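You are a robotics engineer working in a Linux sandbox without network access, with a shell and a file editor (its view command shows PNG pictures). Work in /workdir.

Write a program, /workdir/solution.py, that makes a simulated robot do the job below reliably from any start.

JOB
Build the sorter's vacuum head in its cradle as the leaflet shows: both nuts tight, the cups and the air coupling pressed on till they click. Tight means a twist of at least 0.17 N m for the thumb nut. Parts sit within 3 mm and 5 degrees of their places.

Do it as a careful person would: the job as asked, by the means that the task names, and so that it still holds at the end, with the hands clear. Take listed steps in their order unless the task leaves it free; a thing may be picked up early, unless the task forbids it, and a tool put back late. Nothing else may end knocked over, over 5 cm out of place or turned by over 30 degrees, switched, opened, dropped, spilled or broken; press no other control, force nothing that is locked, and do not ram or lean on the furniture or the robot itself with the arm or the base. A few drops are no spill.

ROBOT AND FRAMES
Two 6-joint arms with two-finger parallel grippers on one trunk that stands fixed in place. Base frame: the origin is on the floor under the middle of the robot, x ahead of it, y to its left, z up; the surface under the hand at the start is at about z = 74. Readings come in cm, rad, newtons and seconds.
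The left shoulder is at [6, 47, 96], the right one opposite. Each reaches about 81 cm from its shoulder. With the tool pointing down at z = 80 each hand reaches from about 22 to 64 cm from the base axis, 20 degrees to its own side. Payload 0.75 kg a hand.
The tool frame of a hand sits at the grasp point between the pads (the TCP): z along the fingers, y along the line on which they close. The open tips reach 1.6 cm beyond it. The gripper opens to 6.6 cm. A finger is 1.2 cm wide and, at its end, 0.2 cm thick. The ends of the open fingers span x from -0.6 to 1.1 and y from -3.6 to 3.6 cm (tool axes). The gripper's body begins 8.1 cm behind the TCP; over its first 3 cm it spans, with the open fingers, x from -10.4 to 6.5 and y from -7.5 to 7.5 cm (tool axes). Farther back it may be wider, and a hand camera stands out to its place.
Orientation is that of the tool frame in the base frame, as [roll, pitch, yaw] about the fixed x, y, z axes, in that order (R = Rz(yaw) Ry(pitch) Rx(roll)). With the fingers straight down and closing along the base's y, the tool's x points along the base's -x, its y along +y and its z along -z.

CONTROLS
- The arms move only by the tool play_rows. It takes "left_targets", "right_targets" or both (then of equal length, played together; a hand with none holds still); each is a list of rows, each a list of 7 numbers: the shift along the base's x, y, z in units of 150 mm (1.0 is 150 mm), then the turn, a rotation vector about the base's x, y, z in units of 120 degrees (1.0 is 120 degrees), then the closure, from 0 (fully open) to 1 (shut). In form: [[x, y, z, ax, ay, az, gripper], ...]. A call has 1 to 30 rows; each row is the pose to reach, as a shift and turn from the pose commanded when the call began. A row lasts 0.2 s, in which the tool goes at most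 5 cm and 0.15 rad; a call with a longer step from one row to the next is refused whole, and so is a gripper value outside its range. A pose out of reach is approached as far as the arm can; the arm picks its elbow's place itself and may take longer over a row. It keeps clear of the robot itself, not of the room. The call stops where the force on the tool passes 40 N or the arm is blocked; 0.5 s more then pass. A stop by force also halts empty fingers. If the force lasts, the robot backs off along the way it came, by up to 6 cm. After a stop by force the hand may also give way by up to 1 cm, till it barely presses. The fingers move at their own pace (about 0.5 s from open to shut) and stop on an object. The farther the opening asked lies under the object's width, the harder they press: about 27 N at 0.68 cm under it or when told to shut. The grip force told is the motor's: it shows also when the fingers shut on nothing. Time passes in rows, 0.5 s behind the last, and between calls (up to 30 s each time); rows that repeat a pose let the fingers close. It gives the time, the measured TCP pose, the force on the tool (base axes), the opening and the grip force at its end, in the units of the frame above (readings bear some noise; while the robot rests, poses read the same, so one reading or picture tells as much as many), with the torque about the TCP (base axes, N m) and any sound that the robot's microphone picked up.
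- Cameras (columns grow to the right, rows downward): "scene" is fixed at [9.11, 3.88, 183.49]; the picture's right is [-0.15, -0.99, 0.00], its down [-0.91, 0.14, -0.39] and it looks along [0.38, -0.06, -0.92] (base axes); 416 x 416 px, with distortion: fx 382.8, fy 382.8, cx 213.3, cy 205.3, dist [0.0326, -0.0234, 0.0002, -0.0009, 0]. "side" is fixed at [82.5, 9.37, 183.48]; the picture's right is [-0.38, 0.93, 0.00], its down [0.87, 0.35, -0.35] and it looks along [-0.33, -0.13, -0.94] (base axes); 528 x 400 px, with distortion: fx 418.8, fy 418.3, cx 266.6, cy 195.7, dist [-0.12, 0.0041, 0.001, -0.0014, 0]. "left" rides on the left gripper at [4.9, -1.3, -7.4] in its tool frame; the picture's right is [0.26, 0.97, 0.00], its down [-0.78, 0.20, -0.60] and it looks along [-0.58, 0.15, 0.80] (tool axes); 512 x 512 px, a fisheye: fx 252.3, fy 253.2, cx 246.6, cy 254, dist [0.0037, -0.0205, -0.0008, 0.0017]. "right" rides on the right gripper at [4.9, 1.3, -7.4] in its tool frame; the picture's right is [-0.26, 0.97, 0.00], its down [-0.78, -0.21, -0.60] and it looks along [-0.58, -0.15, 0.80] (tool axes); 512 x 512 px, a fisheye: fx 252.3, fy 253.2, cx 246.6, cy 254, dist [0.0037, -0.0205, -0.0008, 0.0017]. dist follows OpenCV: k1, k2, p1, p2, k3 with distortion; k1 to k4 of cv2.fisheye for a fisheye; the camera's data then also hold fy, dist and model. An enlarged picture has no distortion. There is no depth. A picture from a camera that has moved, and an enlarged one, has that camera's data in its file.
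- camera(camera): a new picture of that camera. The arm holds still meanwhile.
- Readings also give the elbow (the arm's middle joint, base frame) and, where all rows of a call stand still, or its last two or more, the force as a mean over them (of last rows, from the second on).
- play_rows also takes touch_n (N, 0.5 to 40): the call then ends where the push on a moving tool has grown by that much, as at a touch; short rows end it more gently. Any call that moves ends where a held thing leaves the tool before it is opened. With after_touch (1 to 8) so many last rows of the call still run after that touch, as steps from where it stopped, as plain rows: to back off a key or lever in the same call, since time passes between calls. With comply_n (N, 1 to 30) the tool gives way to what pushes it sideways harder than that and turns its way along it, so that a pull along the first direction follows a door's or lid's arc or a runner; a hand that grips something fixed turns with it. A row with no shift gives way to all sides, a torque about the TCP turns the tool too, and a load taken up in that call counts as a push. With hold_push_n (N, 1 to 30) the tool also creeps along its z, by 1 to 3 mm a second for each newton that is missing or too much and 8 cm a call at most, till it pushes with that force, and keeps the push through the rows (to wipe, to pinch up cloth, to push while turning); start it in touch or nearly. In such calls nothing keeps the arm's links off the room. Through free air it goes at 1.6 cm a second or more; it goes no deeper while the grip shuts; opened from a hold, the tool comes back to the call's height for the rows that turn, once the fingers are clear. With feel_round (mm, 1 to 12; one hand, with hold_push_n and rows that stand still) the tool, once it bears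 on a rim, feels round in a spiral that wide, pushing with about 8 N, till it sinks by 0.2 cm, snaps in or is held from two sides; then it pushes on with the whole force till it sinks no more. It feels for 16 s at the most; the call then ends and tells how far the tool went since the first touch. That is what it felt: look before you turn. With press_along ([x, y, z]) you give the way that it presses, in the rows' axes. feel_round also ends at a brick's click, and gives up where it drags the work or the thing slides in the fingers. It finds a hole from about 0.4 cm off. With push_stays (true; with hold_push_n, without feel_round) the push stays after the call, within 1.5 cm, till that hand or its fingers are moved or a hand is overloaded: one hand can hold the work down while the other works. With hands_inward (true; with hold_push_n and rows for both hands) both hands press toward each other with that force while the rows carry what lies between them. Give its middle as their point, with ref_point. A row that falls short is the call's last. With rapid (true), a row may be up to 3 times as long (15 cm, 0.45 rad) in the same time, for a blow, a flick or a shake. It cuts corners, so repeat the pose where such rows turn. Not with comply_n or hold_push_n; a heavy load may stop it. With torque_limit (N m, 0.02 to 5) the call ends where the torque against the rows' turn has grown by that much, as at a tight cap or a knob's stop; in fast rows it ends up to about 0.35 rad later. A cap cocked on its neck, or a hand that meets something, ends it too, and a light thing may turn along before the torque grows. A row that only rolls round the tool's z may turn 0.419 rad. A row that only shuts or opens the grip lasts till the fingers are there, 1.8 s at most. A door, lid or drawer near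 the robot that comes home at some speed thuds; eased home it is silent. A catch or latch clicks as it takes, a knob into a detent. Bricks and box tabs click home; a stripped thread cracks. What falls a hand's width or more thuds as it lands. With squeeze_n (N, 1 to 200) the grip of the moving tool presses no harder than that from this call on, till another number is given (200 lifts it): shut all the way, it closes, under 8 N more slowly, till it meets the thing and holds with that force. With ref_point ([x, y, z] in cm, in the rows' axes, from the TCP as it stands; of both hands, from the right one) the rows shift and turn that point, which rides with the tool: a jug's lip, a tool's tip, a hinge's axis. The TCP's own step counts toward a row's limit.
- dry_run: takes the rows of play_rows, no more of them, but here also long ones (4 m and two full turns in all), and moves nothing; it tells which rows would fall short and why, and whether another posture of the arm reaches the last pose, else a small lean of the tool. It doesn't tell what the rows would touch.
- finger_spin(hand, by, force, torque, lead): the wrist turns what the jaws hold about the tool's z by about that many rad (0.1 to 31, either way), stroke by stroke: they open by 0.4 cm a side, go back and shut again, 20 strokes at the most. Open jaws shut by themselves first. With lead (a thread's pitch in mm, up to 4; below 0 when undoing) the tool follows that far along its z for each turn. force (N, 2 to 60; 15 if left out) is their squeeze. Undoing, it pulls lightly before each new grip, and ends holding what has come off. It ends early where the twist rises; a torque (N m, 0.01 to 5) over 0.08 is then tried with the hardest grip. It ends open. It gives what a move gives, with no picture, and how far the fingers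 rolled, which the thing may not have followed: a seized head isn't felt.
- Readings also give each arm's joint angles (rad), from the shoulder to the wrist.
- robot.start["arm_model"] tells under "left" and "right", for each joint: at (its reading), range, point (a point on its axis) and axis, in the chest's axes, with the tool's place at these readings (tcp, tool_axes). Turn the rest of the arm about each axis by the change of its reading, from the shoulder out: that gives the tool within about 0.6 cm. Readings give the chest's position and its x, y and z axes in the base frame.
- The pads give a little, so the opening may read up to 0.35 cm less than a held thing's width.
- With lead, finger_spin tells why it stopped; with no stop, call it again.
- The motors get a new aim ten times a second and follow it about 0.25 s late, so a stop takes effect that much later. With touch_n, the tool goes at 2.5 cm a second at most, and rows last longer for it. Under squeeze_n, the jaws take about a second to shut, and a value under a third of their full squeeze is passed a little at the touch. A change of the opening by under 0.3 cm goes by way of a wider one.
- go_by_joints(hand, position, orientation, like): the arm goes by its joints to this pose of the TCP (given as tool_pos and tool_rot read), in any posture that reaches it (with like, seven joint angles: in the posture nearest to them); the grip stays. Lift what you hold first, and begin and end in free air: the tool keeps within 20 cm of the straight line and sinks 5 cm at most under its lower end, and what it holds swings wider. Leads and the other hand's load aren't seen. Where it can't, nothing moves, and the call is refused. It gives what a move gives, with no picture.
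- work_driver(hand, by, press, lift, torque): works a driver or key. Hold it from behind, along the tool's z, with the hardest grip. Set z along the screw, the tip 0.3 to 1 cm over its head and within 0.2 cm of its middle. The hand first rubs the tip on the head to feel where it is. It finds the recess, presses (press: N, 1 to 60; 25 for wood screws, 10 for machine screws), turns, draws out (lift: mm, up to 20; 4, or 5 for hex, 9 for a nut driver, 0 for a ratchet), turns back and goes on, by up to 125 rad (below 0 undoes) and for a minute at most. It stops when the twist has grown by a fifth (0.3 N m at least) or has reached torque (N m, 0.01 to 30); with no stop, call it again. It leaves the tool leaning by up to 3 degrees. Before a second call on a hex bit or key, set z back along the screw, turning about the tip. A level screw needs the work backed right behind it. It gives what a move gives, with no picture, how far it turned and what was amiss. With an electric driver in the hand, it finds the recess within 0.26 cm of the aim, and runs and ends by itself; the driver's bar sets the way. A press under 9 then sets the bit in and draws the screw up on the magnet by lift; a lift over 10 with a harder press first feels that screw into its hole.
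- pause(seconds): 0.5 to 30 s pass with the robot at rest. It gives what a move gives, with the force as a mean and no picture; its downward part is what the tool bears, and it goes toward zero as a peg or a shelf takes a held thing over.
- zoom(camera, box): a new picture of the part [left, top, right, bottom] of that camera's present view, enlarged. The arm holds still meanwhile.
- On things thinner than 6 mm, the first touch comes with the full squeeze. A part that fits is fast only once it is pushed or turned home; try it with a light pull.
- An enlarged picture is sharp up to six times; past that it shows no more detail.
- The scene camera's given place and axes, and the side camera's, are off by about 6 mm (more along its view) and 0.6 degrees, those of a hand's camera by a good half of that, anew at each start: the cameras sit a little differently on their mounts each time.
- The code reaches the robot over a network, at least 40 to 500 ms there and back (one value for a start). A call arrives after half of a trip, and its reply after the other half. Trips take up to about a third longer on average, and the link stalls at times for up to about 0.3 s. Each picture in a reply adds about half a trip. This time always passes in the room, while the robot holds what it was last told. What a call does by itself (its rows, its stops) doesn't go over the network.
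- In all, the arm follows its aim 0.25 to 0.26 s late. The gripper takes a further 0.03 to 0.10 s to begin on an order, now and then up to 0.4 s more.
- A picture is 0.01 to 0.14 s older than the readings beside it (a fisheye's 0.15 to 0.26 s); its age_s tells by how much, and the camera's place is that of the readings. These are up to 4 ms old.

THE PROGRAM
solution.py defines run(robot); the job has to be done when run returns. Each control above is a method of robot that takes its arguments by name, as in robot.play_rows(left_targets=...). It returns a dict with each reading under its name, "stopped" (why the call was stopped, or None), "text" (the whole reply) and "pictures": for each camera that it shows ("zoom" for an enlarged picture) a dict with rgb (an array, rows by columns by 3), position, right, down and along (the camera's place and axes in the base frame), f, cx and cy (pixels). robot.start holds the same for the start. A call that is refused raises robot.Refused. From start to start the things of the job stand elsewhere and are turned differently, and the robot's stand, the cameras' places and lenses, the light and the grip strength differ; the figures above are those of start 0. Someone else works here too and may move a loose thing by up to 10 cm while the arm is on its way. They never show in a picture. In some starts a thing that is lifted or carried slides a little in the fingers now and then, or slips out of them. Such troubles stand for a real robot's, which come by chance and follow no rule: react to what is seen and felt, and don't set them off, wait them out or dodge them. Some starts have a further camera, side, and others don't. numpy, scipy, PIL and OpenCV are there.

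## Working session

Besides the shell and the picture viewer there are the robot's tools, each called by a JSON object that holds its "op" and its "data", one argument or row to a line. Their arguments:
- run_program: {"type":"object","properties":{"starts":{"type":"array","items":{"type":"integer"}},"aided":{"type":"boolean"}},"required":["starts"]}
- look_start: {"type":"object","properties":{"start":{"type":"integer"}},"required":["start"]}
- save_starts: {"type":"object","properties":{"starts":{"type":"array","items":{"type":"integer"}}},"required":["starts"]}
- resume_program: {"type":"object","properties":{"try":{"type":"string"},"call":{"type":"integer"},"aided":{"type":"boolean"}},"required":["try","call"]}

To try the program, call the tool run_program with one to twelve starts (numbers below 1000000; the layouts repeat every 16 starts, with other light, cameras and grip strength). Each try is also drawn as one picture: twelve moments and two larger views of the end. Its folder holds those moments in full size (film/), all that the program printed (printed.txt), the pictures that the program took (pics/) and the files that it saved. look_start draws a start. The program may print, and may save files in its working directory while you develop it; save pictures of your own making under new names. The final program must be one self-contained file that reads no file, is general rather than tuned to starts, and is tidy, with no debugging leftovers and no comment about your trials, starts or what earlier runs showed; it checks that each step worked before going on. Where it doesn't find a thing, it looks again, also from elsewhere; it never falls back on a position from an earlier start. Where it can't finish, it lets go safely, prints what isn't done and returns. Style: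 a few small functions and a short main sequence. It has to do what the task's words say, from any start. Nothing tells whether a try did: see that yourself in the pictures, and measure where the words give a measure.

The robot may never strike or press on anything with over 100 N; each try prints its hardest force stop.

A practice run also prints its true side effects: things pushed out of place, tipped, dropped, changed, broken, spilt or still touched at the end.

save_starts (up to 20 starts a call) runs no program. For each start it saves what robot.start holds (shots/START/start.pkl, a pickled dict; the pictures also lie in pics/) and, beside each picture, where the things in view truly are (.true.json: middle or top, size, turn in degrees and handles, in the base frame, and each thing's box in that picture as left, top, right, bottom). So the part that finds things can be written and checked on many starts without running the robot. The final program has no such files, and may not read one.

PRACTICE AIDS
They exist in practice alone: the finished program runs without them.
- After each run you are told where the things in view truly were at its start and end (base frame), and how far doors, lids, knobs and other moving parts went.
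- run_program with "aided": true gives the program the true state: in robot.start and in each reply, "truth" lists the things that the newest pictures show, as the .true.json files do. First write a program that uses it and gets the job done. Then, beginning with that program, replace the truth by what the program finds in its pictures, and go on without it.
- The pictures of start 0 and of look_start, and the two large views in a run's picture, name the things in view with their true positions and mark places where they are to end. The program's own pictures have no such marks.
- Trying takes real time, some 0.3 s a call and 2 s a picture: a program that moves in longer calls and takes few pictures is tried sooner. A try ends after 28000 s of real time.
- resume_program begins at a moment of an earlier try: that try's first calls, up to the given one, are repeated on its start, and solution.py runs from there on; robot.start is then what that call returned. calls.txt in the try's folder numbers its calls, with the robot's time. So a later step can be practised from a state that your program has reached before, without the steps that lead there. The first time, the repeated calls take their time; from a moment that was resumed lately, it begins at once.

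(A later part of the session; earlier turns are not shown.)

```bash
cd /workdir && ls && cat build.sh && cat kin.py vis.py things.py
```

```text
__pycache__
arm.py
arm_v1.py
bot.py
build.sh
c1.py
c2.py
cal.pkl
dbg.py
dev.py
e1.py
e2.py
e3.py
e4.py
g1.py
g2.py
g3.py
g4.py
g5.py
g6.py
g7.py
g8.py
job0.py
k1.py
k2.py
kin.py
kin_old.py
lay.py
lay.txt
lib0.py
m1.py
mont.py
pics
runs
shots
solution.py
start0
t1.py
t2.py
t3.py
t4.py
t5.py
t6.py
things.py
vis.py
vis_old.py
x1.py
x2.py
x3.py
x4.py
x5.py
x6.py
x7.py
x8.py
x9.py
#!/bin/bash
# build.sh files... : kin vis things arm + given files -> solution.py
cd /workdir; cat kin.py vis.py things.py arm.py "$@" > solution.py; python -m py_compile solution.py && wc -l solution.py
import collections
import itertools

import cv2
import numpy as np
from numpy.linalg import inv, norm
from scipy import ndimage
from scipy.optimize import least_squares
from scipy.spatial import ConvexHull
from scipy.spatial.transform import Rotation


# ---------------------------------------------------------------- frames and kinematics (cm, rad)

UP = np.array([0., 0., 1.])
SIDE = {'left': 1, 'right': -1}
UPPER, OFFSET, FORE, HAND = 30.0, 5.955, 30.0, 19.975


def unit(v):
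    return v / np.maximum(norm(v, axis=-1, keepdims=True), 1e-9)


def turn(v):
    return Rotation.from_rotvec(v).as_matrix()


def rotvec(R):
    return Rotation.from_matrix(R).as_rotvec()


def ry(a):
    c, s = np.cos(a), np.sin(a)
    return np.array([[c, 0, s], [0, 1, 0], [-s, 0, c]])


def rz(a):
    c, s = np.cos(a), np.sin(a)
    return np.array([[c, -s, 0], [s, c, 0], [0, 0, 1]])


def frame(p=(0, 0, 0), R=np.eye(3)):
    T = np.eye(4)
    T[:3, :3], T[:3, 3] = R, p
    return T


def carry(T, P):
    return np.asarray(P, float) @ T[:3, :3].T + T[:3, 3]


def raised(T, height):
    return frame(height * UP) @ T


def nudged(T, x):
    """T shifted and turned by x, given in its own axes."""
    return T @ frame(x[:3], turn(x[3:]))


def gap(A, B):
    """The nudge that takes frame A to frame B."""
    D = inv(A) @ B
    return np.r_[D[:3, 3], rotvec(D[:3, :3])]


def lean(heading, tilt, roll=0):
    """Tool axes pointing down and leaning towards a heading (degrees); roll 0 has the camera underneath."""
    return rz(np.radians(heading)) @ ry(np.pi - np.radians(tilt)) @ rz(np.radians(roll))


def shoulder(hand):
    return np.array([6.0, 47.0 * SIDE[hand], 96.0])


def heading(hand, point):
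    x, y = (point - shoulder(hand))[:2]
    return np.degrees(np.arctan2(y, x))


def fk(hand, q):
    upper = rz(q[0]) @ ry(q[1])
    fore = upper @ ry(q[2])
    axes = fore @ rz(q[3]) @ ry(q[4]) @ rz(q[5])
    return frame(shoulder(hand) + upper @ [OFFSET, 0, UPPER] + FORE * fore[:, 2] + HAND * axes[:, 2], axes)


def ik(hand, T):
    wrist = T[:3, 3] - T[:3, 2] * HAND - shoulder(hand)
    upper, kink = np.hypot(UPPER, OFFSET), np.arctan2(OFFSET, UPPER)
    bend = np.arccos(np.clip((wrist @ wrist - upper ** 2 - FORE ** 2) / (2 * upper * FORE), -1, 1))
    pitch = np.arctan2(norm(wrist[:2]), wrist[2]) - np.arctan2(FORE * np.sin(bend), upper + FORE * np.cos(bend))
    swing = np.arctan2(wrist[1], wrist[0])
    M = (rz(swing) @ ry(pitch + bend)).T @ T[:3, :3]
    return np.array([swing, pitch - kink, bend + kink,
                     np.arctan2(M[1, 2], M[0, 2]), np.arccos(np.clip(M[2, 2], -1, 1)), np.arctan2(M[2, 1], -M[2, 0])])


def tool(hand, reading):
    return frame(reading[hand + '_tool_pos'], Rotation.from_euler('xyz', reading[hand + '_tool_rot']).as_matrix())


# ---------------------------------------------------------------- pictures and outline models

class View:
    """A picture and its lens. Points are given in the camera's frame."""

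    def __init__(self, picture):
        self.lens = picture
        self.rgb = cv2.GaussianBlur(picture['rgb'].astype(np.float32), (0, 0), 0.8)
        axes = np.column_stack([picture['right'], picture['down'], picture['along']])
        self.pose = frame(picture['position'], turn(rotvec(axes)))
        self.focal = np.array([picture['f'], picture.get('fy', picture['f'])])
        self.centre = np.array([picture['cx'], picture['cy']])
        self.size = np.array(self.rgb.shape[1::-1])

    def pixels(self, X):
        k = self.lens.get('dist')
        if self.lens.get('model') == 'fisheye':
            r = np.maximum(np.hypot(X[..., 0], X[..., 1]), 1e-9)
            t = np.arctan2(r, X[..., 2])
            bent = np.minimum(t, 1.2)
            xy = X[..., :2] * (t * np.polyval([*k[::-1], 1], bent ** 2) / r)[..., None]
        else:
            xy = X[..., :2] / np.maximum(X[..., 2:], 1e-3)
            if k is not None:
                x, y = xy[..., 0], xy[..., 1]
                r2 = np.minimum(x * x + y * y, 2.5)
                skew = [2 * k[2] * x * y + k[3] * (r2 + 2 * x * x), k[2] * (r2 + 2 * y * y) + 2 * k[3] * x * y]
                xy = xy * np.polyval([k[4], k[1], k[0], 1], r2)[..., None] + np.stack(skew, -1)
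        return xy * self.focal + self.centre

    def shows(self, uv, margin=2):
        inside = np.all((uv > margin) & (uv < self.size - 1 - margin), axis=-1)
        if self.lens.get('model') == 'fisheye':
            inside &= norm(uv - self.centre, axis=-1) < 1.04 * self.focal[0] - margin
        return inside

    def colours(self, uv):
        uv = np.clip(uv, -5, 5000).astype(np.float32)
        return cv2.remap(self.rgb, uv[..., 0], uv[..., 1], cv2.INTER_LINEAR, borderMode=cv2.BORDER_REPLICATE)


# How a thing's colour stands out from what is behind it; ANY is a change of any kind.
ANY, DARK, RED, GREEN, BLUE, YELLOW, PALE = np.array([
    [0, 0, 0], [-.5, -.5, -.5], [.8, -.4, -.4], [-.7, .9, -.2], [-.5, -.3, .8], [.4, .4, -.8], [.1, .3, .9]])


def along_line(a, b, normal, step):
    n = max(2, int(norm(b - a) / step))
    P = a + np.outer((np.arange(n) + .5) / n, b - a)
    return np.hstack([P, np.tile(np.r_[unit(b - a), normal], (n, 1))])


class Hull:
    """A convex body. Its outline is rows of point, tangent and outward direction."""

    def __init__(self, corners, hue=None, rounded=0.0, above=-np.inf, creases=False):
        hull = ConvexHull(np.array(corners, float))
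        self.faces, self.hue, self.rounded, self.creases, self.edges = hull.equations, hue, rounded, creases, []
        for i, neighbours in enumerate(hull.neighbors):
            for k, j in enumerate(neighbours):
                a, b = hull.points[np.delete(hull.simplices[i], k)]
                normals = self.faces[[i, j], :3]
                if i < j and normals[0] @ normals[1] < 0.999 and max(a[2], b[2]) > above:
                    self.edges.append((a, b, normals))

    def hides(self, P, eye):
        depth = 0.6 * self.rounded - 0.01 - self.faces[:, 3] - P @ self.faces[:, :3].T
        rate = (eye - P) @ self.faces[:, :3].T + 1e-9
        enter = np.where(rate < 0, depth / rate, 0).max(axis=1)
        leave = np.where(rate > 0, depth / rate, 1).min(axis=1)
        return np.maximum(enter, 0) < np.minimum(leave, 1)

    def distance(self, P):
        return np.max(P @ self.faces[:, :3].T + self.faces[:, 3], axis=1) - self.rounded

    def outline(self, eye, step):
        rows = [np.zeros((0, 9))]
        for a, b, normals in self.edges:
            facing = normals @ (eye - a) > 0
            if facing[0] != facing[1] or (self.creases and facing.all()):
                out = unit(np.cross(b - a, eye - a))
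                out *= np.sign(out @ (normals[normals[:, 2].argmin()] if facing.all() else normals.sum(axis=0)))
                rows.append(along_line(a + self.rounded * out, b + self.rounded * out, out, step))
        return np.vstack(rows)


def box(low, high, hue=None, rounded=0.0, **style):
    ends = zip(np.add(low, rounded), np.subtract(high, rounded))
    return Hull(list(itertools.product(*ends)), hue, rounded, **style)


class Disc:
    """The rim of a hole in a level face."""

    def __init__(self, at, radius, hue):
        self.at, self.radius, self.hue = np.array(at, float), radius, hue

    def hides(self, P, eye):
        return np.zeros(len(P), bool)

    def distance(self, P):
        return np.full(len(P), np.inf)

    def outline(self, eye, step):
        n = max(12, int(7 * self.radius / step))
        a = np.arange(n) * 2 * np.pi / n
        out = np.column_stack([np.cos(a), np.sin(a), 0 * a])
        return np.hstack([self.at + self.radius * out, np.cross([0, 0, 1], out), out])


class Lathe:
    """A turned body about z, from its (radius, height) points, bottom to top."""

    def __init__(self, profile, hue=None, at=(0, 0, 0)):
        self.profile, self.hue, self.at = np.array(profile, float), hue, np.array(at, float)

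    def hides(self, P, eye):
        (r, z), way = self.profile.T, unit(eye - P)
        middle = self.at + [0, 0, z.mean()]
        nearest, size = np.sum((middle - P) * way, axis=1), np.hypot(r.max(), np.ptp(z))
        near = norm(P + nearest[:, None] * way - middle, axis=1) < size
        t = nearest[near, None] + np.linspace(-size, size, 70)
        X = (P[near] - self.at)[:, None] + t[..., None] * way[near, None]
        radius = np.interp(X[..., 2], z + 1e-6 * np.arange(len(z)), r, left=0, right=0)
        near[near] = np.any((np.hypot(X[..., 0], X[..., 1]) < radius - 0.015) & (t > 0.05), axis=1)
        return near

    def distance(self, P):
        (r, z), (x, y, height) = self.profile.T, (P - self.at).T
        return np.maximum(np.hypot(x, y) - r.max(), np.maximum(height - z[-1], z[0] - height))

    def outline(self, eye, step):
        eye, up, rows = eye - self.at, np.array([0, 0, 1.]), []
        points = np.vstack([[0, self.profile[0, 1]], self.profile, [0, self.profile[-1, 1]]])
        normals = unit(np.diff(points, axis=0)[:, ::-1] * [1, -1])
        for (r0, z0), (r1, z1), (nr, nz) in zip(points, points[1:], normals):
            cosine = (nr * r0 + nz * (z0 - eye[2])) / (nr * np.hypot(eye[0], eye[1]) + 1e-9)
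            for sign in (1, -1) if abs(cosine) < 1 else ():
                out = rz(np.arctan2(eye[1], eye[0]) + sign * np.arccos(cosine))[:, 0]
                rows.append(along_line(r0 * out + z0 * up, r1 * out + z1 * up, nr * out + nz * up, step))
        for (r, z), below, above in zip(self.profile, normals, normals[1:]):
            ring = Disc((0, 0, z), r, None).outline(eye, step)
            sides = [n[0] * ring[:, 6:] + n[1] * up for n in (below, above)]
            facing = [np.sum(side * (eye - ring[:, :3]), axis=1) > 0 for side in sides]
            ring[:, 6:] = unit(sides[0] + sides[1])
            if below[0] * above[1] > below[1] * above[0]:
                rows.append(ring[facing[0] != facing[1]])
        return np.vstack(rows) + np.r_[self.at, np.zeros(6)]


def visible_edges(solids, pose, step, screens=()):
    """Outline points of the solids that a camera sees; pose and screens are in its frame."""
    eye = inv(pose)[:3, 3]
    parts = [(solid.outline(eye, step), solid.hue, i) for i, solid in enumerate(solids) if solid.hue is not None]
    rows = np.vstack([np.hstack([e, np.tile(np.r_[hue, i], (len(e), 1))]) for e, hue, i in parts])
    for others, place in [(solids, pose), *screens]:
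        there = inv(place) @ pose
        for solid in others:
            rows = rows[~solid.hides(carry(there, rows[:, :3]), carry(there, eye))]
    return rows


def match_edges(view, pose, rows, reach):
    """For each outline point in view: the image normal, the edge found along it, and its contrast."""
    uv, ahead, outside = (view.pixels(carry(pose, rows[:, :3] + 0.01 * d)) for d in (0, rows[:, 3:6], rows[:, 6:9]))
    normal = unit((ahead - uv)[:, ::-1] * [1, -1])
    normal *= np.sign(np.sum(normal * (outside - uv), axis=1))[:, None]
    keep = view.shows(uv, 3)
    uv, normal, rows = uv[keep], normal[keep], rows[keep]
    if not len(rows):
        return rows, normal, uv, np.zeros(0)
    offsets = np.arange(-np.ceil(reach) - 2, np.ceil(reach) + 2.1, 0.5)
    profile = view.colours(uv[:, None] + normal[:, None] * offsets[:, None])
    drop, offsets = profile[:, :-4] - profile[:, 4:], offsets[2:-2]
    hue = rows[:, None, 9:12]
    contrast = np.where(np.any(hue, axis=2), np.sum(drop * hue, axis=2), norm(drop, axis=2))
    peaks = (contrast[:, 1:-1] >= contrast[:, :-2]) & (contrast[:, 1:-1] > contrast[:, 2:])
    merit = np.sqrt(np.maximum(contrast[:, 1:-1], 0)) * peaks * np.exp(-0.7 * (offsets[1:-1] / reach) ** 2)
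    best, every = merit.argmax(axis=1) + 1, np.arange(len(rows))
    before, peak, after = (contrast[every, best + d] for d in (-1, 0, 1))
    shift = offsets[best] + 0.25 * np.clip((after - before) / np.maximum(2 * peak - before - after, 1e-6), -1, 1)
    return rows, normal, uv + normal * shift[:, None], peak * (merit.max(axis=1) > 0)


def fit_pose(views, solids, guess, spread, reaches, screens=(), step=0.25, start=None):
    """Fit a thing's pose in the camera's frame to its edges.

    spread: how far the guess may be off along and about the thing's axes; reaches: search widths in degrees.
    Gives the pose, the share of the outline that fits, and the information matrix."""
    pose, prior = guess if start is None else start, np.diag(1 / np.square(spread))
    for reach in reaches:
        rows = visible_edges(solids, pose, step, screens)
        widths = [max(1.5, np.radians(reach) * view.focal[0]) for view in views]
        matches = [match_edges(view, pose, rows, width) for view, width in zip(views, widths)]
        if not sum(len(m[0]) for m in matches):
            return guess, 0.0, prior
        width = np.concatenate([np.full(len(m[0]), w) for m, w in zip(matches, widths)])
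        trust = np.clip((np.concatenate([m[3] for m in matches]) - 3) / 12, 0, 1)

        def misfit(T):
            return np.concatenate([np.sum(n * (view.pixels(carry(T, r[:, :3])) - uv), axis=1)
                                   for view, (r, n, uv, _) in zip(views, matches)])

        error = misfit(pose)
        J = np.column_stack([(misfit(nudged(pose, d)) - error) * 1e4 for d in np.eye(6) * 1e-4])
        x, off = np.zeros(6), gap(guess, pose)
        for tight in (1.0, 0.6, 0.4, 0.3, 0.3):
            scale = np.maximum(tight * width, 0.8)
            weight = trust / (1 + ((error + J @ x) / scale) ** 2) ** 2 / scale ** 2 * min(1, 60 / len(error))
            information = J.T @ (J * weight[:, None]) + prior
            x = -np.linalg.solve(information, J.T @ (weight * error) + prior @ off)
        pose = nudged(pose, x)
    share = np.mean((np.abs(error + J @ x) < np.maximum(0.3 * width, 1.0)) * (trust > 0.2))
    return pose, share, information


# ---------------------------------------------------------------- the things, each in its own frame
# z runs up from a thing's underside; long things lie along x, with the air lug towards y.

TABLE = 74.0
HOLES, STUDS, PORT = (-6.9, -2.3, 2.3, 6.9), (-11.8, 11.8), 4.4
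PLATE, BLOCK_TOP = 1.16, 2.6

CRADLE = [box((-16, -3.96, 0), (16, 6.5, PLATE), DARK, 0.15),
          box((-1.83, 3.04, PLATE), (1.83, 5.07, PLATE + 0.01), YELLOW),
          *[box((x - half, y - across, PLATE), (x + half, y + across, PLATE + 1.42)) for x, y, half, across in (
              (0, -2.25, 1.9, 0.35), (-13.97, 0, 0.33, 2.6), (13.97, 0, 0.33, 2.6),
              *((x, y, 1.8, 0.35) for x in (-11.5, 11.5) for y in (-2.25, 2.25)))]]
BLOCK = [box((-13.5, -1.8, 0), (13.5, 1.8, BLOCK_TOP), ANY, above=0.1, creases=True),
         box((-1.56, 1.8, 0), (1.56, 5.8, 1.2), ANY, above=0.1, creases=True),
         Lathe([(1.09, 1.2), (1.09, 2.55), (1.04, BLOCK_TOP)], ANY, (0, PORT, 0)),
         *[Disc((x, 0, BLOCK_TOP), 0.625, DARK) for x in HOLES],
         *[Lathe([(0.3, BLOCK_TOP), (0.3, 4.7), (0.2, 4.8)], ANY, (x, 0, 0)) for x in STUDS]]
KEEPER = [box((-13.5, -1.5, 0), (13.5, 1.5, 0.5), RED),
          *[Disc((x, 0, 0.5), 0.46, -RED) for x in HOLES], *[Disc((x, 0, 0.5), 0.36, -RED) for x in STUDS]]
RACK = [box((-12, -1.47, 0), (12, 1.47, 2.0), DARK)]
COUPLING = [Lathe([(0.32, 0), (0.4, 0.08), (0.4, 1.25)], ANY), Lathe([(0.9, 1.25), (0.9, 3.88), (0.8, 3.98)], BLUE),
            Lathe([(0.656, 3.98), (0.656, 4.3)], ANY)]
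STEM = [Lathe([(0.55, 0), (0.6, 0.05), (0.6, 1.75), (0.38, 1.75), (0.38, 5.68), (0.28, 5.8)], ANY)]
NUT = [Lathe([(0.7, 0), (0.7, 0.9), (1.27, 0.9), (1.27, 2.15), (1.22, 2.2)], DARK)]
CUP = [Lathe([(0.905, 0), (0.905, 1.2), (1.26, 1.59), (0.85, 2.07), (1.46, 2.6)], GREEN)]


def fingers(width):
    """The visible ends of the fingers, in the tool frame."""
    corners = [(x, y, 1.61) for x in (-0.15, 0.84) for y in (0, 0.17)]
    corners += [(1.33, 0.34, -1.75), (-1.37, 0.34, -1.75), (1.51, 1.67, -1.75), (-1.37, 1.67, -1.75)]
    return [Hull(np.add(corners, [0, width / 2, 0]) * [1, side, 1], DARK, above=-1) for side in (1, -1)]


def whole_fingers(width):
    """All of the fingers that can hide something from the hand's camera."""
    blade = [(x, y, 1.75) for x in (-0.25, 0.94) for y in (-0.08, 0.25)]
    blade += [(1.9, 0.4, -4.2), (-2.9, 0.5, -5.5), (2.1, 2.7, -4.2), (-2.9, 3.2, -5.5)]
    root = [(x, y, z) for y in (0.3, 3.2)
            for x, z in ((1.7, -3.2), (2.9, -4.0), (3.2, -5.2), (2.6, -9), (-2.9, -9), (-2.9, -5))]
    return [Hull(np.add(part, [0, width / 2, 0]) * [1, side, 1]) for side in (1, -1) for part in (blade, root)]


def hand_points(width):
    """Points all over the hand, in the tool frame: the fingers, the body and the cameras on it."""
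    def sheet(a, b, c, d, count):
        u, v = (t.reshape(-1, 1) for t in np.meshgrid(np.linspace(0, 1, count[0]), np.linspace(0, 1, count[1])))
        return (1 - v) * ((1 - u) * a + u * b) + v * ((1 - u) * c + u * d)

    finger = np.vstack([sheet((-0.15, 0, 1.61), (0.84, 0, 1.61), (-2.9, 0.5, -5.5), (2.1, 0.5, -5.5), (5, 15)),
                        sheet((-0.15, 0.17, 1.61), (0.84, 0.17, 1.61), (-2.9, 3.2, -5.5), (2.1, 3.2, -5.5), (5, 15)),
                        sheet((2.9, 0.3, -4), (2.9, 3.2, -4), (3.2, 0.3, -5.3), (3.2, 3.2, -5.3), (4, 2))]) + [0, width / 2, 0]
    return np.vstack([finger, finger * [1, -1, 1],
                      sheet((-3, -7.5, -8.1), (-3, 7.5, -8.1), (3, -7.5, -8.1), (3, 7.5, -8.1), (12, 5)),
                      sheet((4, -2.6, -6.8), (4, 2.6, -6.8), (6.6, -2.6, -8.3), (6.6, 2.6, -8.3), (5, 4)),
                      sheet((-10.4, -2.1, -9.4), (-10.4, 2.1, -9.4), (-6.2, -2.1, -11.3), (-6.2, 2.1, -11.3), (4, 4))])


PINCH = np.array([0.33, 0, 1.05])

Kind = collections.namedtuple('Kind', 'name solids width pinch')
KINDS = {kind.name: kind for kind in (
    Kind('cradle', CRADLE, 0, 0), Kind('rack', RACK, 0, 0), Kind('block', BLOCK, 3.6, 2.2), Kind('keeper', KEEPER, 3.0, 0.3),
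    Kind('coupling', COUPLING, 1.8, 2.8), Kind('stem', STEM, 0.76, 3.8), Kind('nut', NUT, 2.5, 1.65), Kind('cup', CUP, 2.9, 1.8))}


class Thing:
    def __init__(self, name, pose):
        self.name, self.solids, self.width, self.pinch = KINDS[name]
        self.pose = pose

    @property
    def at(self):
        return self.pose[:3, 3]


def clearance(points, things):
    """The smallest distance from the points to any of the things."""
    near = [thing for thing in things if norm(points - thing.at, axis=1).min() < 20]
    return min([9, *(solid.distance(P).min() for thing in near for P in [carry(inv(thing.pose), points)] for solid in thing.solids)])


def gripped(at, R):
    """The tool pose with the middle of the pads at a point."""
    return frame(at, R) @ frame(-PINCH)
```

```bash
cd /workdir && cat arm.py dbg.py x9.py
```

```text
# ---------------------------------------------------------------- the arms

SAG, FRICTION = np.array([[0, 22, 9, 0, 1, 0], [2, 17, 7, 3, 4, 2]]) / 1000
WRIST_STIFFNESS = 10.4


class Trouble(Exception):
    """A step did not work."""


def reachable(hand, pose, offsets=0.0, spare=0.0):
    """Whether the joints keep clear of their limits and of the wrist's dead point."""
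    q = ik(hand, pose) - offsets
    return q[1] < 1.2 - spare and q[2] > 0.42 and abs(q[3]) < 2.0 and 0.25 < q[4] < 2.1 and abs(q[5]) < 2.9


def spaced(poses, stride, swing):
    """Thin a dense path out to rows that start and end gently."""
    steps = [max(norm(g[:3]) / stride, norm(g[3:]) / swing) for g in map(gap, poses, poses[1:])]
    way = np.r_[0, np.cumsum(steps)]
    count = int(way[-1]) + 2
    pace = np.minimum(np.minimum(np.arange(count) + 1, count - np.arange(count)) / 2, 1)
    return [poses[i] for i in np.minimum(np.searchsorted(way, way[-1] * np.cumsum(pace) / pace.sum() - 1e-9), len(steps))]


def line(start, goal, count=100):
    x = gap(start, goal)
    return [nudged(start, t * x) for t in np.linspace(0, 1, count + 1)]


class Arm:
    """An arm and its camera. Poses are true ones: the readings corrected by the joints' offsets."""

    def __init__(self, robot, hand):
        self.robot, self.hand, self.reading = robot, hand, robot.start
        self.offsets, self.load, self.closure = np.zeros(6), np.zeros(6), 0.0
        self.lens = View(robot.start['pictures'][hand])
        self.mount = self.told_mount = inv(tool(hand, robot.start)) @ self.lens.pose
        self.relax()

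    @property
    def angles(self):
        return ik(self.hand, tool(self.hand, self.reading)) + self.offsets

    @property
    def pose(self):
        return fk(self.hand, self.angles)

    @property
    def width(self):
        return self.reading[self.hand + '_width']

    @property
    def force(self):
        return np.array(self.reading[self.hand + '_wrist_force'])

    @property
    def twist(self):
        """The torque of the last joint, from how far it lags behind its command."""
        return WRIST_STIFFNESS * (ik(self.hand, self.command) + self.offsets - self.angles)[5]

    def reaches(self, pose, spare=0.0):
        return reachable(self.hand, pose, self.offsets, spare)

    def order(self, pose):
        """The command that brings the soft joints to rest at a pose, allowing for weight and friction."""
        q = ik(self.hand, pose)
        moving = ((q - self.turning) * self.ways > 0) | (np.abs(q - self.turning) > 0.004)
        self.ways[moving], self.turning[moving] = np.sign(q - self.turning)[moving], q[moving]
        reach = norm((pose[:3, 3] - shoulder(self.hand))[:2]) / 60
        lag = (SAG - FRICTION * self.ways) * [1, reach, 1, 1, 1, 1] + self.load
        self.goal = pose
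        return fk(self.hand, q - self.offsets - lag)

    def relax(self):
        """Command the pose that the arm is in: it stops pressing, and later rows start from a known command."""
        self.ways, self.turning = np.zeros(6), self.angles
        self.command = command = self.order(self.pose)
        self.reading = self.robot.go_by_joints(hand=self.hand, position=command[:3, 3].tolist(), like=self.reading[self.hand + '_joint angles'],
                                               orientation=Rotation.from_matrix(command[:3, :3]).as_euler('xyz').tolist())

    def play(self, poses, bear=0.0, **options):
        """Pass through poses, one a row, with the command lower by bear; gives the reply."""
        for first in range(0, len(poses), 25):
            commands = [raised(self.order(pose), -bear) for pose in poses[first:first + 25]]
            here, self.command = self.command, commands[-1]
            rows = [[*(c - here)[:3, 3] / 15, *rotvec(c[:3, :3] @ here[:3, :3].T) / np.radians(120), self.closure] for c in commands]
            self.reading = reply = self.robot.play_rows(**{self.hand + '_targets': np.array(rows).tolist()}, **options)
            if reply['stopped'] or 'out of reach' in reply['text'] or 'hold_push_n' in options:
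                self.relax()
                break
        return reply

    def slide(self, *goals, stride=2.0, **options):
        """Move along straight lines."""
        path = [pose for a, b in zip((self.goal, *goals), goals) for pose in line(a, b)]
        return self.play(spaced(path, stride, 0.1), **options)

    def swing(self, *postures):
        """Move by the joints."""
        starts = (ik(self.hand, self.goal), *postures)
        path = [fk(self.hand, q) for a, b in zip(starts, postures) for q in np.linspace(a, b, 200)]
        return self.play(spaced(path, 2.6, 0.1))

    def roll(self, angle, step=0.4, **options):
        """Turn the last joint alone."""
        count = int(abs(angle) / step) + 1
        return self.play([self.goal @ frame(R=rz(a)) for a in np.linspace(0, angle, count + 1)], **options)

    def travel(self, goal):
        """Go to a pose by way of a raised and drawn-in posture."""
        start, end = ik(self.hand, self.goal), ik(self.hand, goal)
        return self.swing(*(np.r_[q[0], 0.45, 1.45, q[3:]] for q in (start, end)), end)

    def weigh(self):
        """In free air, take what the joints are off by as due to the load."""
        self.load += self.angles - ik(self.hand, self.goal)

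    def grip(self, width, **options):
        self.closure = float(np.clip(1 - width / 6.6, 0, 1))
        return self.play([self.goal], **options)

    def look(self, points=None, margin=25):
        """A picture from the hand, enlarged round the given points."""
        if points is None:
            view = View(self.robot.camera(camera=self.hand)['pictures'][self.hand])
        else:
            uv = self.lens.pixels(carry(inv(self.pose @ self.mount), points))
            half = np.clip(np.ptp(uv, axis=0).max() / 2 + margin, 45, 170)
            middle = np.clip((uv.min(axis=0) + uv.max(axis=0)) / 2, half, self.lens.size - half)
            frame_box = [int(v) for v in (*middle - half, *middle + half)]
            view = View(self.robot.zoom(camera=self.hand, box=frame_box)['pictures']['zoom'])
        view.angles = ik(self.hand, view.pose @ inv(self.told_mount))
        view.pose = fk(self.hand, view.angles + self.offsets) @ self.mount
        view.screens = [(whole_fingers(self.width), inv(self.mount))]
        return view


def locate(view, solids, guess, spread, reaches=(3, 2, 1, 0.6, 0.4, 0.3), screens=(), step=0.15):
    """A thing's place in the room from one picture, and the share of its outline that fits."""
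    eye = inv(view.pose)
    screens = [*view.screens, *((others, eye @ place) for others, place in screens)]
    pose, share, _ = fit_pose([view], solids, eye @ guess, spread, reaches, screens, step)
    return view.pose @ pose, share


def find_mount(arm):
    """Where the camera really sits on the hand, from the outline of the fingers."""
    view = arm.look(carry(arm.pose, [(0.3, y, 1) for y in (-3.6, 3.6)]))
    spread = [0.4] * 3 + [0.005] * 3
    pose, share, _ = fit_pose([view], fingers(arm.width), inv(arm.told_mount), spread, [5, 4, 3, 2, 1, 0.5, 0.3], step=0.1)
    arm.mount = inv(pose)
    return share


def edge_score(view, rows, pose):
    uv, ahead, outside = (view.pixels(carry(pose, rows[:, :3] + 0.01 * d)) for d in (0, rows[:, 3:6], rows[:, 6:9]))
    normal = unit((ahead - uv)[:, ::-1] * [1, -1])
    normal *= np.sign(np.sum(normal * (outside - uv), axis=1))[:, None]
    drop = view.colours((uv - 5 * normal)[None])[0] - view.colours((uv + 5 * normal)[None])[0]
    return np.sum(np.clip(np.sum(drop * rows[:, 9:12], axis=1), -30, 60) * view.shows(uv))


def sight_cradle(arm, cradle):
    """Measure the cradle from the hand, which may still be turned some degrees from where it is read."""
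    view = arm.look()
    guess = inv(view.pose) @ cradle
    rows = visible_edges(CRADLE, guess, 0.8, view.screens)
    turns = itertools.product(np.arange(-0.15, 0.16, 0.03), repeat=3)
    guesses = sorted((frame(R=turn(t)) @ guess for t in turns), key=lambda g: -edge_score(view, rows, g))
    fits = [fit_pose([view], CRADLE, g, [3] * 3 + [0.1] * 3, [4, 3, 2, 1.5, 1, 0.6, 0.4], view.screens, 0.4) for g in guesses[:5]]
    pose, share, information = max(fits, key=lambda fit: fit[1])
    weight = np.linalg.cholesky(inv(inv(information) + np.diag(np.repeat([0.05, 0.002], 3) ** 2))).T
    return (arm, view.angles, pose, weight), share


def fit_offsets(arms, sightings, cradle):
    """Set the joints' offsets that explain all sightings of the cradle, and give its place."""
    spread = np.r_[np.tile([0.03, 0.02, 0.03, 0.06, 0.03, 0.06], 2), 2, 2, 0.03]

    def misfit(x):
        for arm, offsets in zip(arms, x[:12].reshape(2, 6)):
            arm.offsets = offsets.copy()
        place = nudged(cradle, np.r_[x[12:14], 0, 0, 0, x[14]])
        errors = [weight @ gap(seen, inv(fk(arm.hand, q + arm.offsets) @ arm.mount) @ place) for arm, q, seen, weight in sightings]
        return np.concatenate([*errors, x / spread]), place

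    return misfit(least_squares(lambda x: misfit(x)[0], np.zeros(15), x_scale=spread, loss='soft_l1', f_scale=2).x)[1]


def aimed(arm, target, distance, turned, tilt, roll):
    """The tool pose that points at a target from a distance."""
    side = SIDE[arm.hand]
    R = lean(heading(arm.hand, target) + turned * side, tilt, roll * side)
    return frame(target - distance * R[:, 2], R)


def calibrate(arms, cradle):
    """Find what each arm's readings are off by, looking at the cradle from several postures."""
    sightings = []
    for arm in arms:
        for posture in ((20, 0, 40, 0), (13, 35, 38, 0), (13, -35, 38, 0), (13, 20, 32, 160)):
            arm.travel(aimed(arm, carry(cradle, (0, 1, 0)), *posture))
            sighting, share = sight_cradle(arm, cradle)
            if share > 0.8:
                sightings.append(sighting)
        park(arm)
    return fit_offsets(arms, sightings, cradle)


def park(arm):
    arm.swing(np.r_[arm.angles[0], 0.2, 1.6, arm.angles[3:]], np.array([0.15 * SIDE[arm.hand], -0.25, 1.85, 0, 1.5, 0]))


import pickle, time
from PIL import Image
np.set_printoptions(precision=2,suppress=True,linewidth=170)
_n=[0]
def snap(view,items,name):
    im=view.lens['rgb'].copy()
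    for k,(solids,pose) in enumerate(items):
        pose=inv(view.pose)@pose
        rows=visible_edges(solids,pose,0.1 if view.focal[0]>500 else 0.3,getattr(view,'screens',()))
        uv=view.pixels(carry(pose,rows[:,:3]))
        for u,v in uv[view.shows(uv)]: im[int(round(v)),int(round(u))]=[(255,0,255),(0,255,255),(255,255,0),(255,128,0)][k%4]
    _n[0]+=1; Image.fromarray(im).save('o%03d_%s.png'%(_n[0],name))
def show(x): return '[%s | %s]'%(' '.join('%.2f'%v for v in x[:3]),' '.join('%.1f'%v for v in np.degrees(x[3:])))
def wgap(A,B): return np.r_[B[:3,3]-A[:3,3],rotvec(B[:3,:3]@A[:3,:3].T)]
def say(arm,tag,goal=None):
    r=arm.reading; h=arm.hand
    print('%s t=%.0f'%(tag,r['clock']),arm.pose[:3,3] if goal is None else show(wgap(goal,arm.pose)),'q',np.degrees(ik(h,tool(h,r)))[1:3].round(1),'F',r[h+'_wrist_force'],'w',r[h+'_width'],'g',r[h+'_grip_force'],extra(r))
def extra(r):
    return ' / '.join(l for l in r['text'].split('\n') if not l.startswith(('clock','left_','right_','chest','left joints','right joints','stops so far'))).replace('; the commanded pose is now the measured one','').replace('the right tool went since the first touch','went').replace('the left tool went since the first touch','went')
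def truth(robot,cam='scene'):
    r=robot.camera(camera=cam); return r.get('truth')
def dump(arms,**kw):
    pickle.dump(dict(arms=[(a.offsets,a.mount,a.closure,a.told_mount) for a in arms],**kw),open('state.pkl','wb'))
class Timed:
    def __init__(s,r): s.r=r; s.t={}; s.start=r.start; s.Refused=r.Refused; s.n=0; s.log=[]
    def __getattr__(s,k):
        f=getattr(s.r,k)
        def g(**kw):
            t=time.time(); out=f(**kw); a=s.t.setdefault(k,[0,0]); a[0]+=1; a[1]+=time.time()-t; s.n+=1
            s.log.append((s.n,k,kw,{a:b for a,b in out.items() if a not in('pictures','truth')})); return out
        return g
def save(robot,arms,**kw):
    d=[{k:(v if k!='lens' else {**v.lens,'rgb':np.zeros((512,512,3),np.uint8)}) for k,v in a.__dict__.items() if k not in('robot',)} for a in arms]
    for a in d: a['reading']={k:v for k,v in a['reading'].items() if k not in('pictures','truth')}
    if 'things' in kw: kw['things']=[(t.name,t.pose) for t in kw['things']]
    pickle.dump(dict(arms=d,**kw),open('state%04d.pkl'%robot.n,'wb')); print('== saved at call',robot.n)
def restore(robot,path):
    S=pickle.load(open(path,'rb')); arms=[]; robot.n=int(path[-8:-4])
    for d in S.pop('arms'):
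        a=Arm.__new__(Arm); a.load=np.zeros(6); a.__dict__.update(d); a.robot=robot; a.lens=View(a.lens); arms.append(a)
        if 'command' not in d: a.relax()
    if 'things' in S: S['things']=[Thing(*t) for t in S['things']]
    return arms,S
def finish(robot): pickle.dump(robot.log,open('calls.pkl','wb'))
def enlarge(robot, camera, lens, pose, points, margin):
    uv = lens.pixels(carry(inv(pose), points))
    half = np.clip(np.ptp(uv, axis=0).max() / 2 + margin, 36, 170)
    middle = np.clip((uv.min(axis=0) + uv.max(axis=0)) / 2, half, lens.size - half)
    return robot.zoom(camera=camera, box=[int(v) for v in (*middle - half, *middle + half)])
def run(robot):
    robot=Timed(robot)
    arms=[Arm(robot,h) for h in SIDE]
    for arm in arms:
        arm.swing(np.r_[arm.angles[0], 0.1, 1.5, arm.angles[3:]], np.array([0.45 * SIDE[arm.hand], -0.7, 2.15, 0, 1.6, 0])); say(arm,'parked',arm.goal); print(arm.pose[:3,3])
    out={}; tr=[]
    for cam in ('scene','side'):
        if cam not in robot.start['pictures']: continue
        lens=View(robot.start['pictures'][cam]); out[cam]=[]
        r=robot.camera(camera=cam); out[cam+'_full']=r['pictures'][cam]; tr+=r.get('truth',[])
        for x,y in itertools.product((26,56),(-60,-20,20)):
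            r=enlarge(robot,cam,lens,lens.pose,[(x+a,y+b,TABLE) for a in (0,30) for b in (0,40)],4)
            out[cam].append(r['pictures']['zoom'])
    out['truth']=tr
    pickle.dump(out,open('views.pkl','wb'))
```

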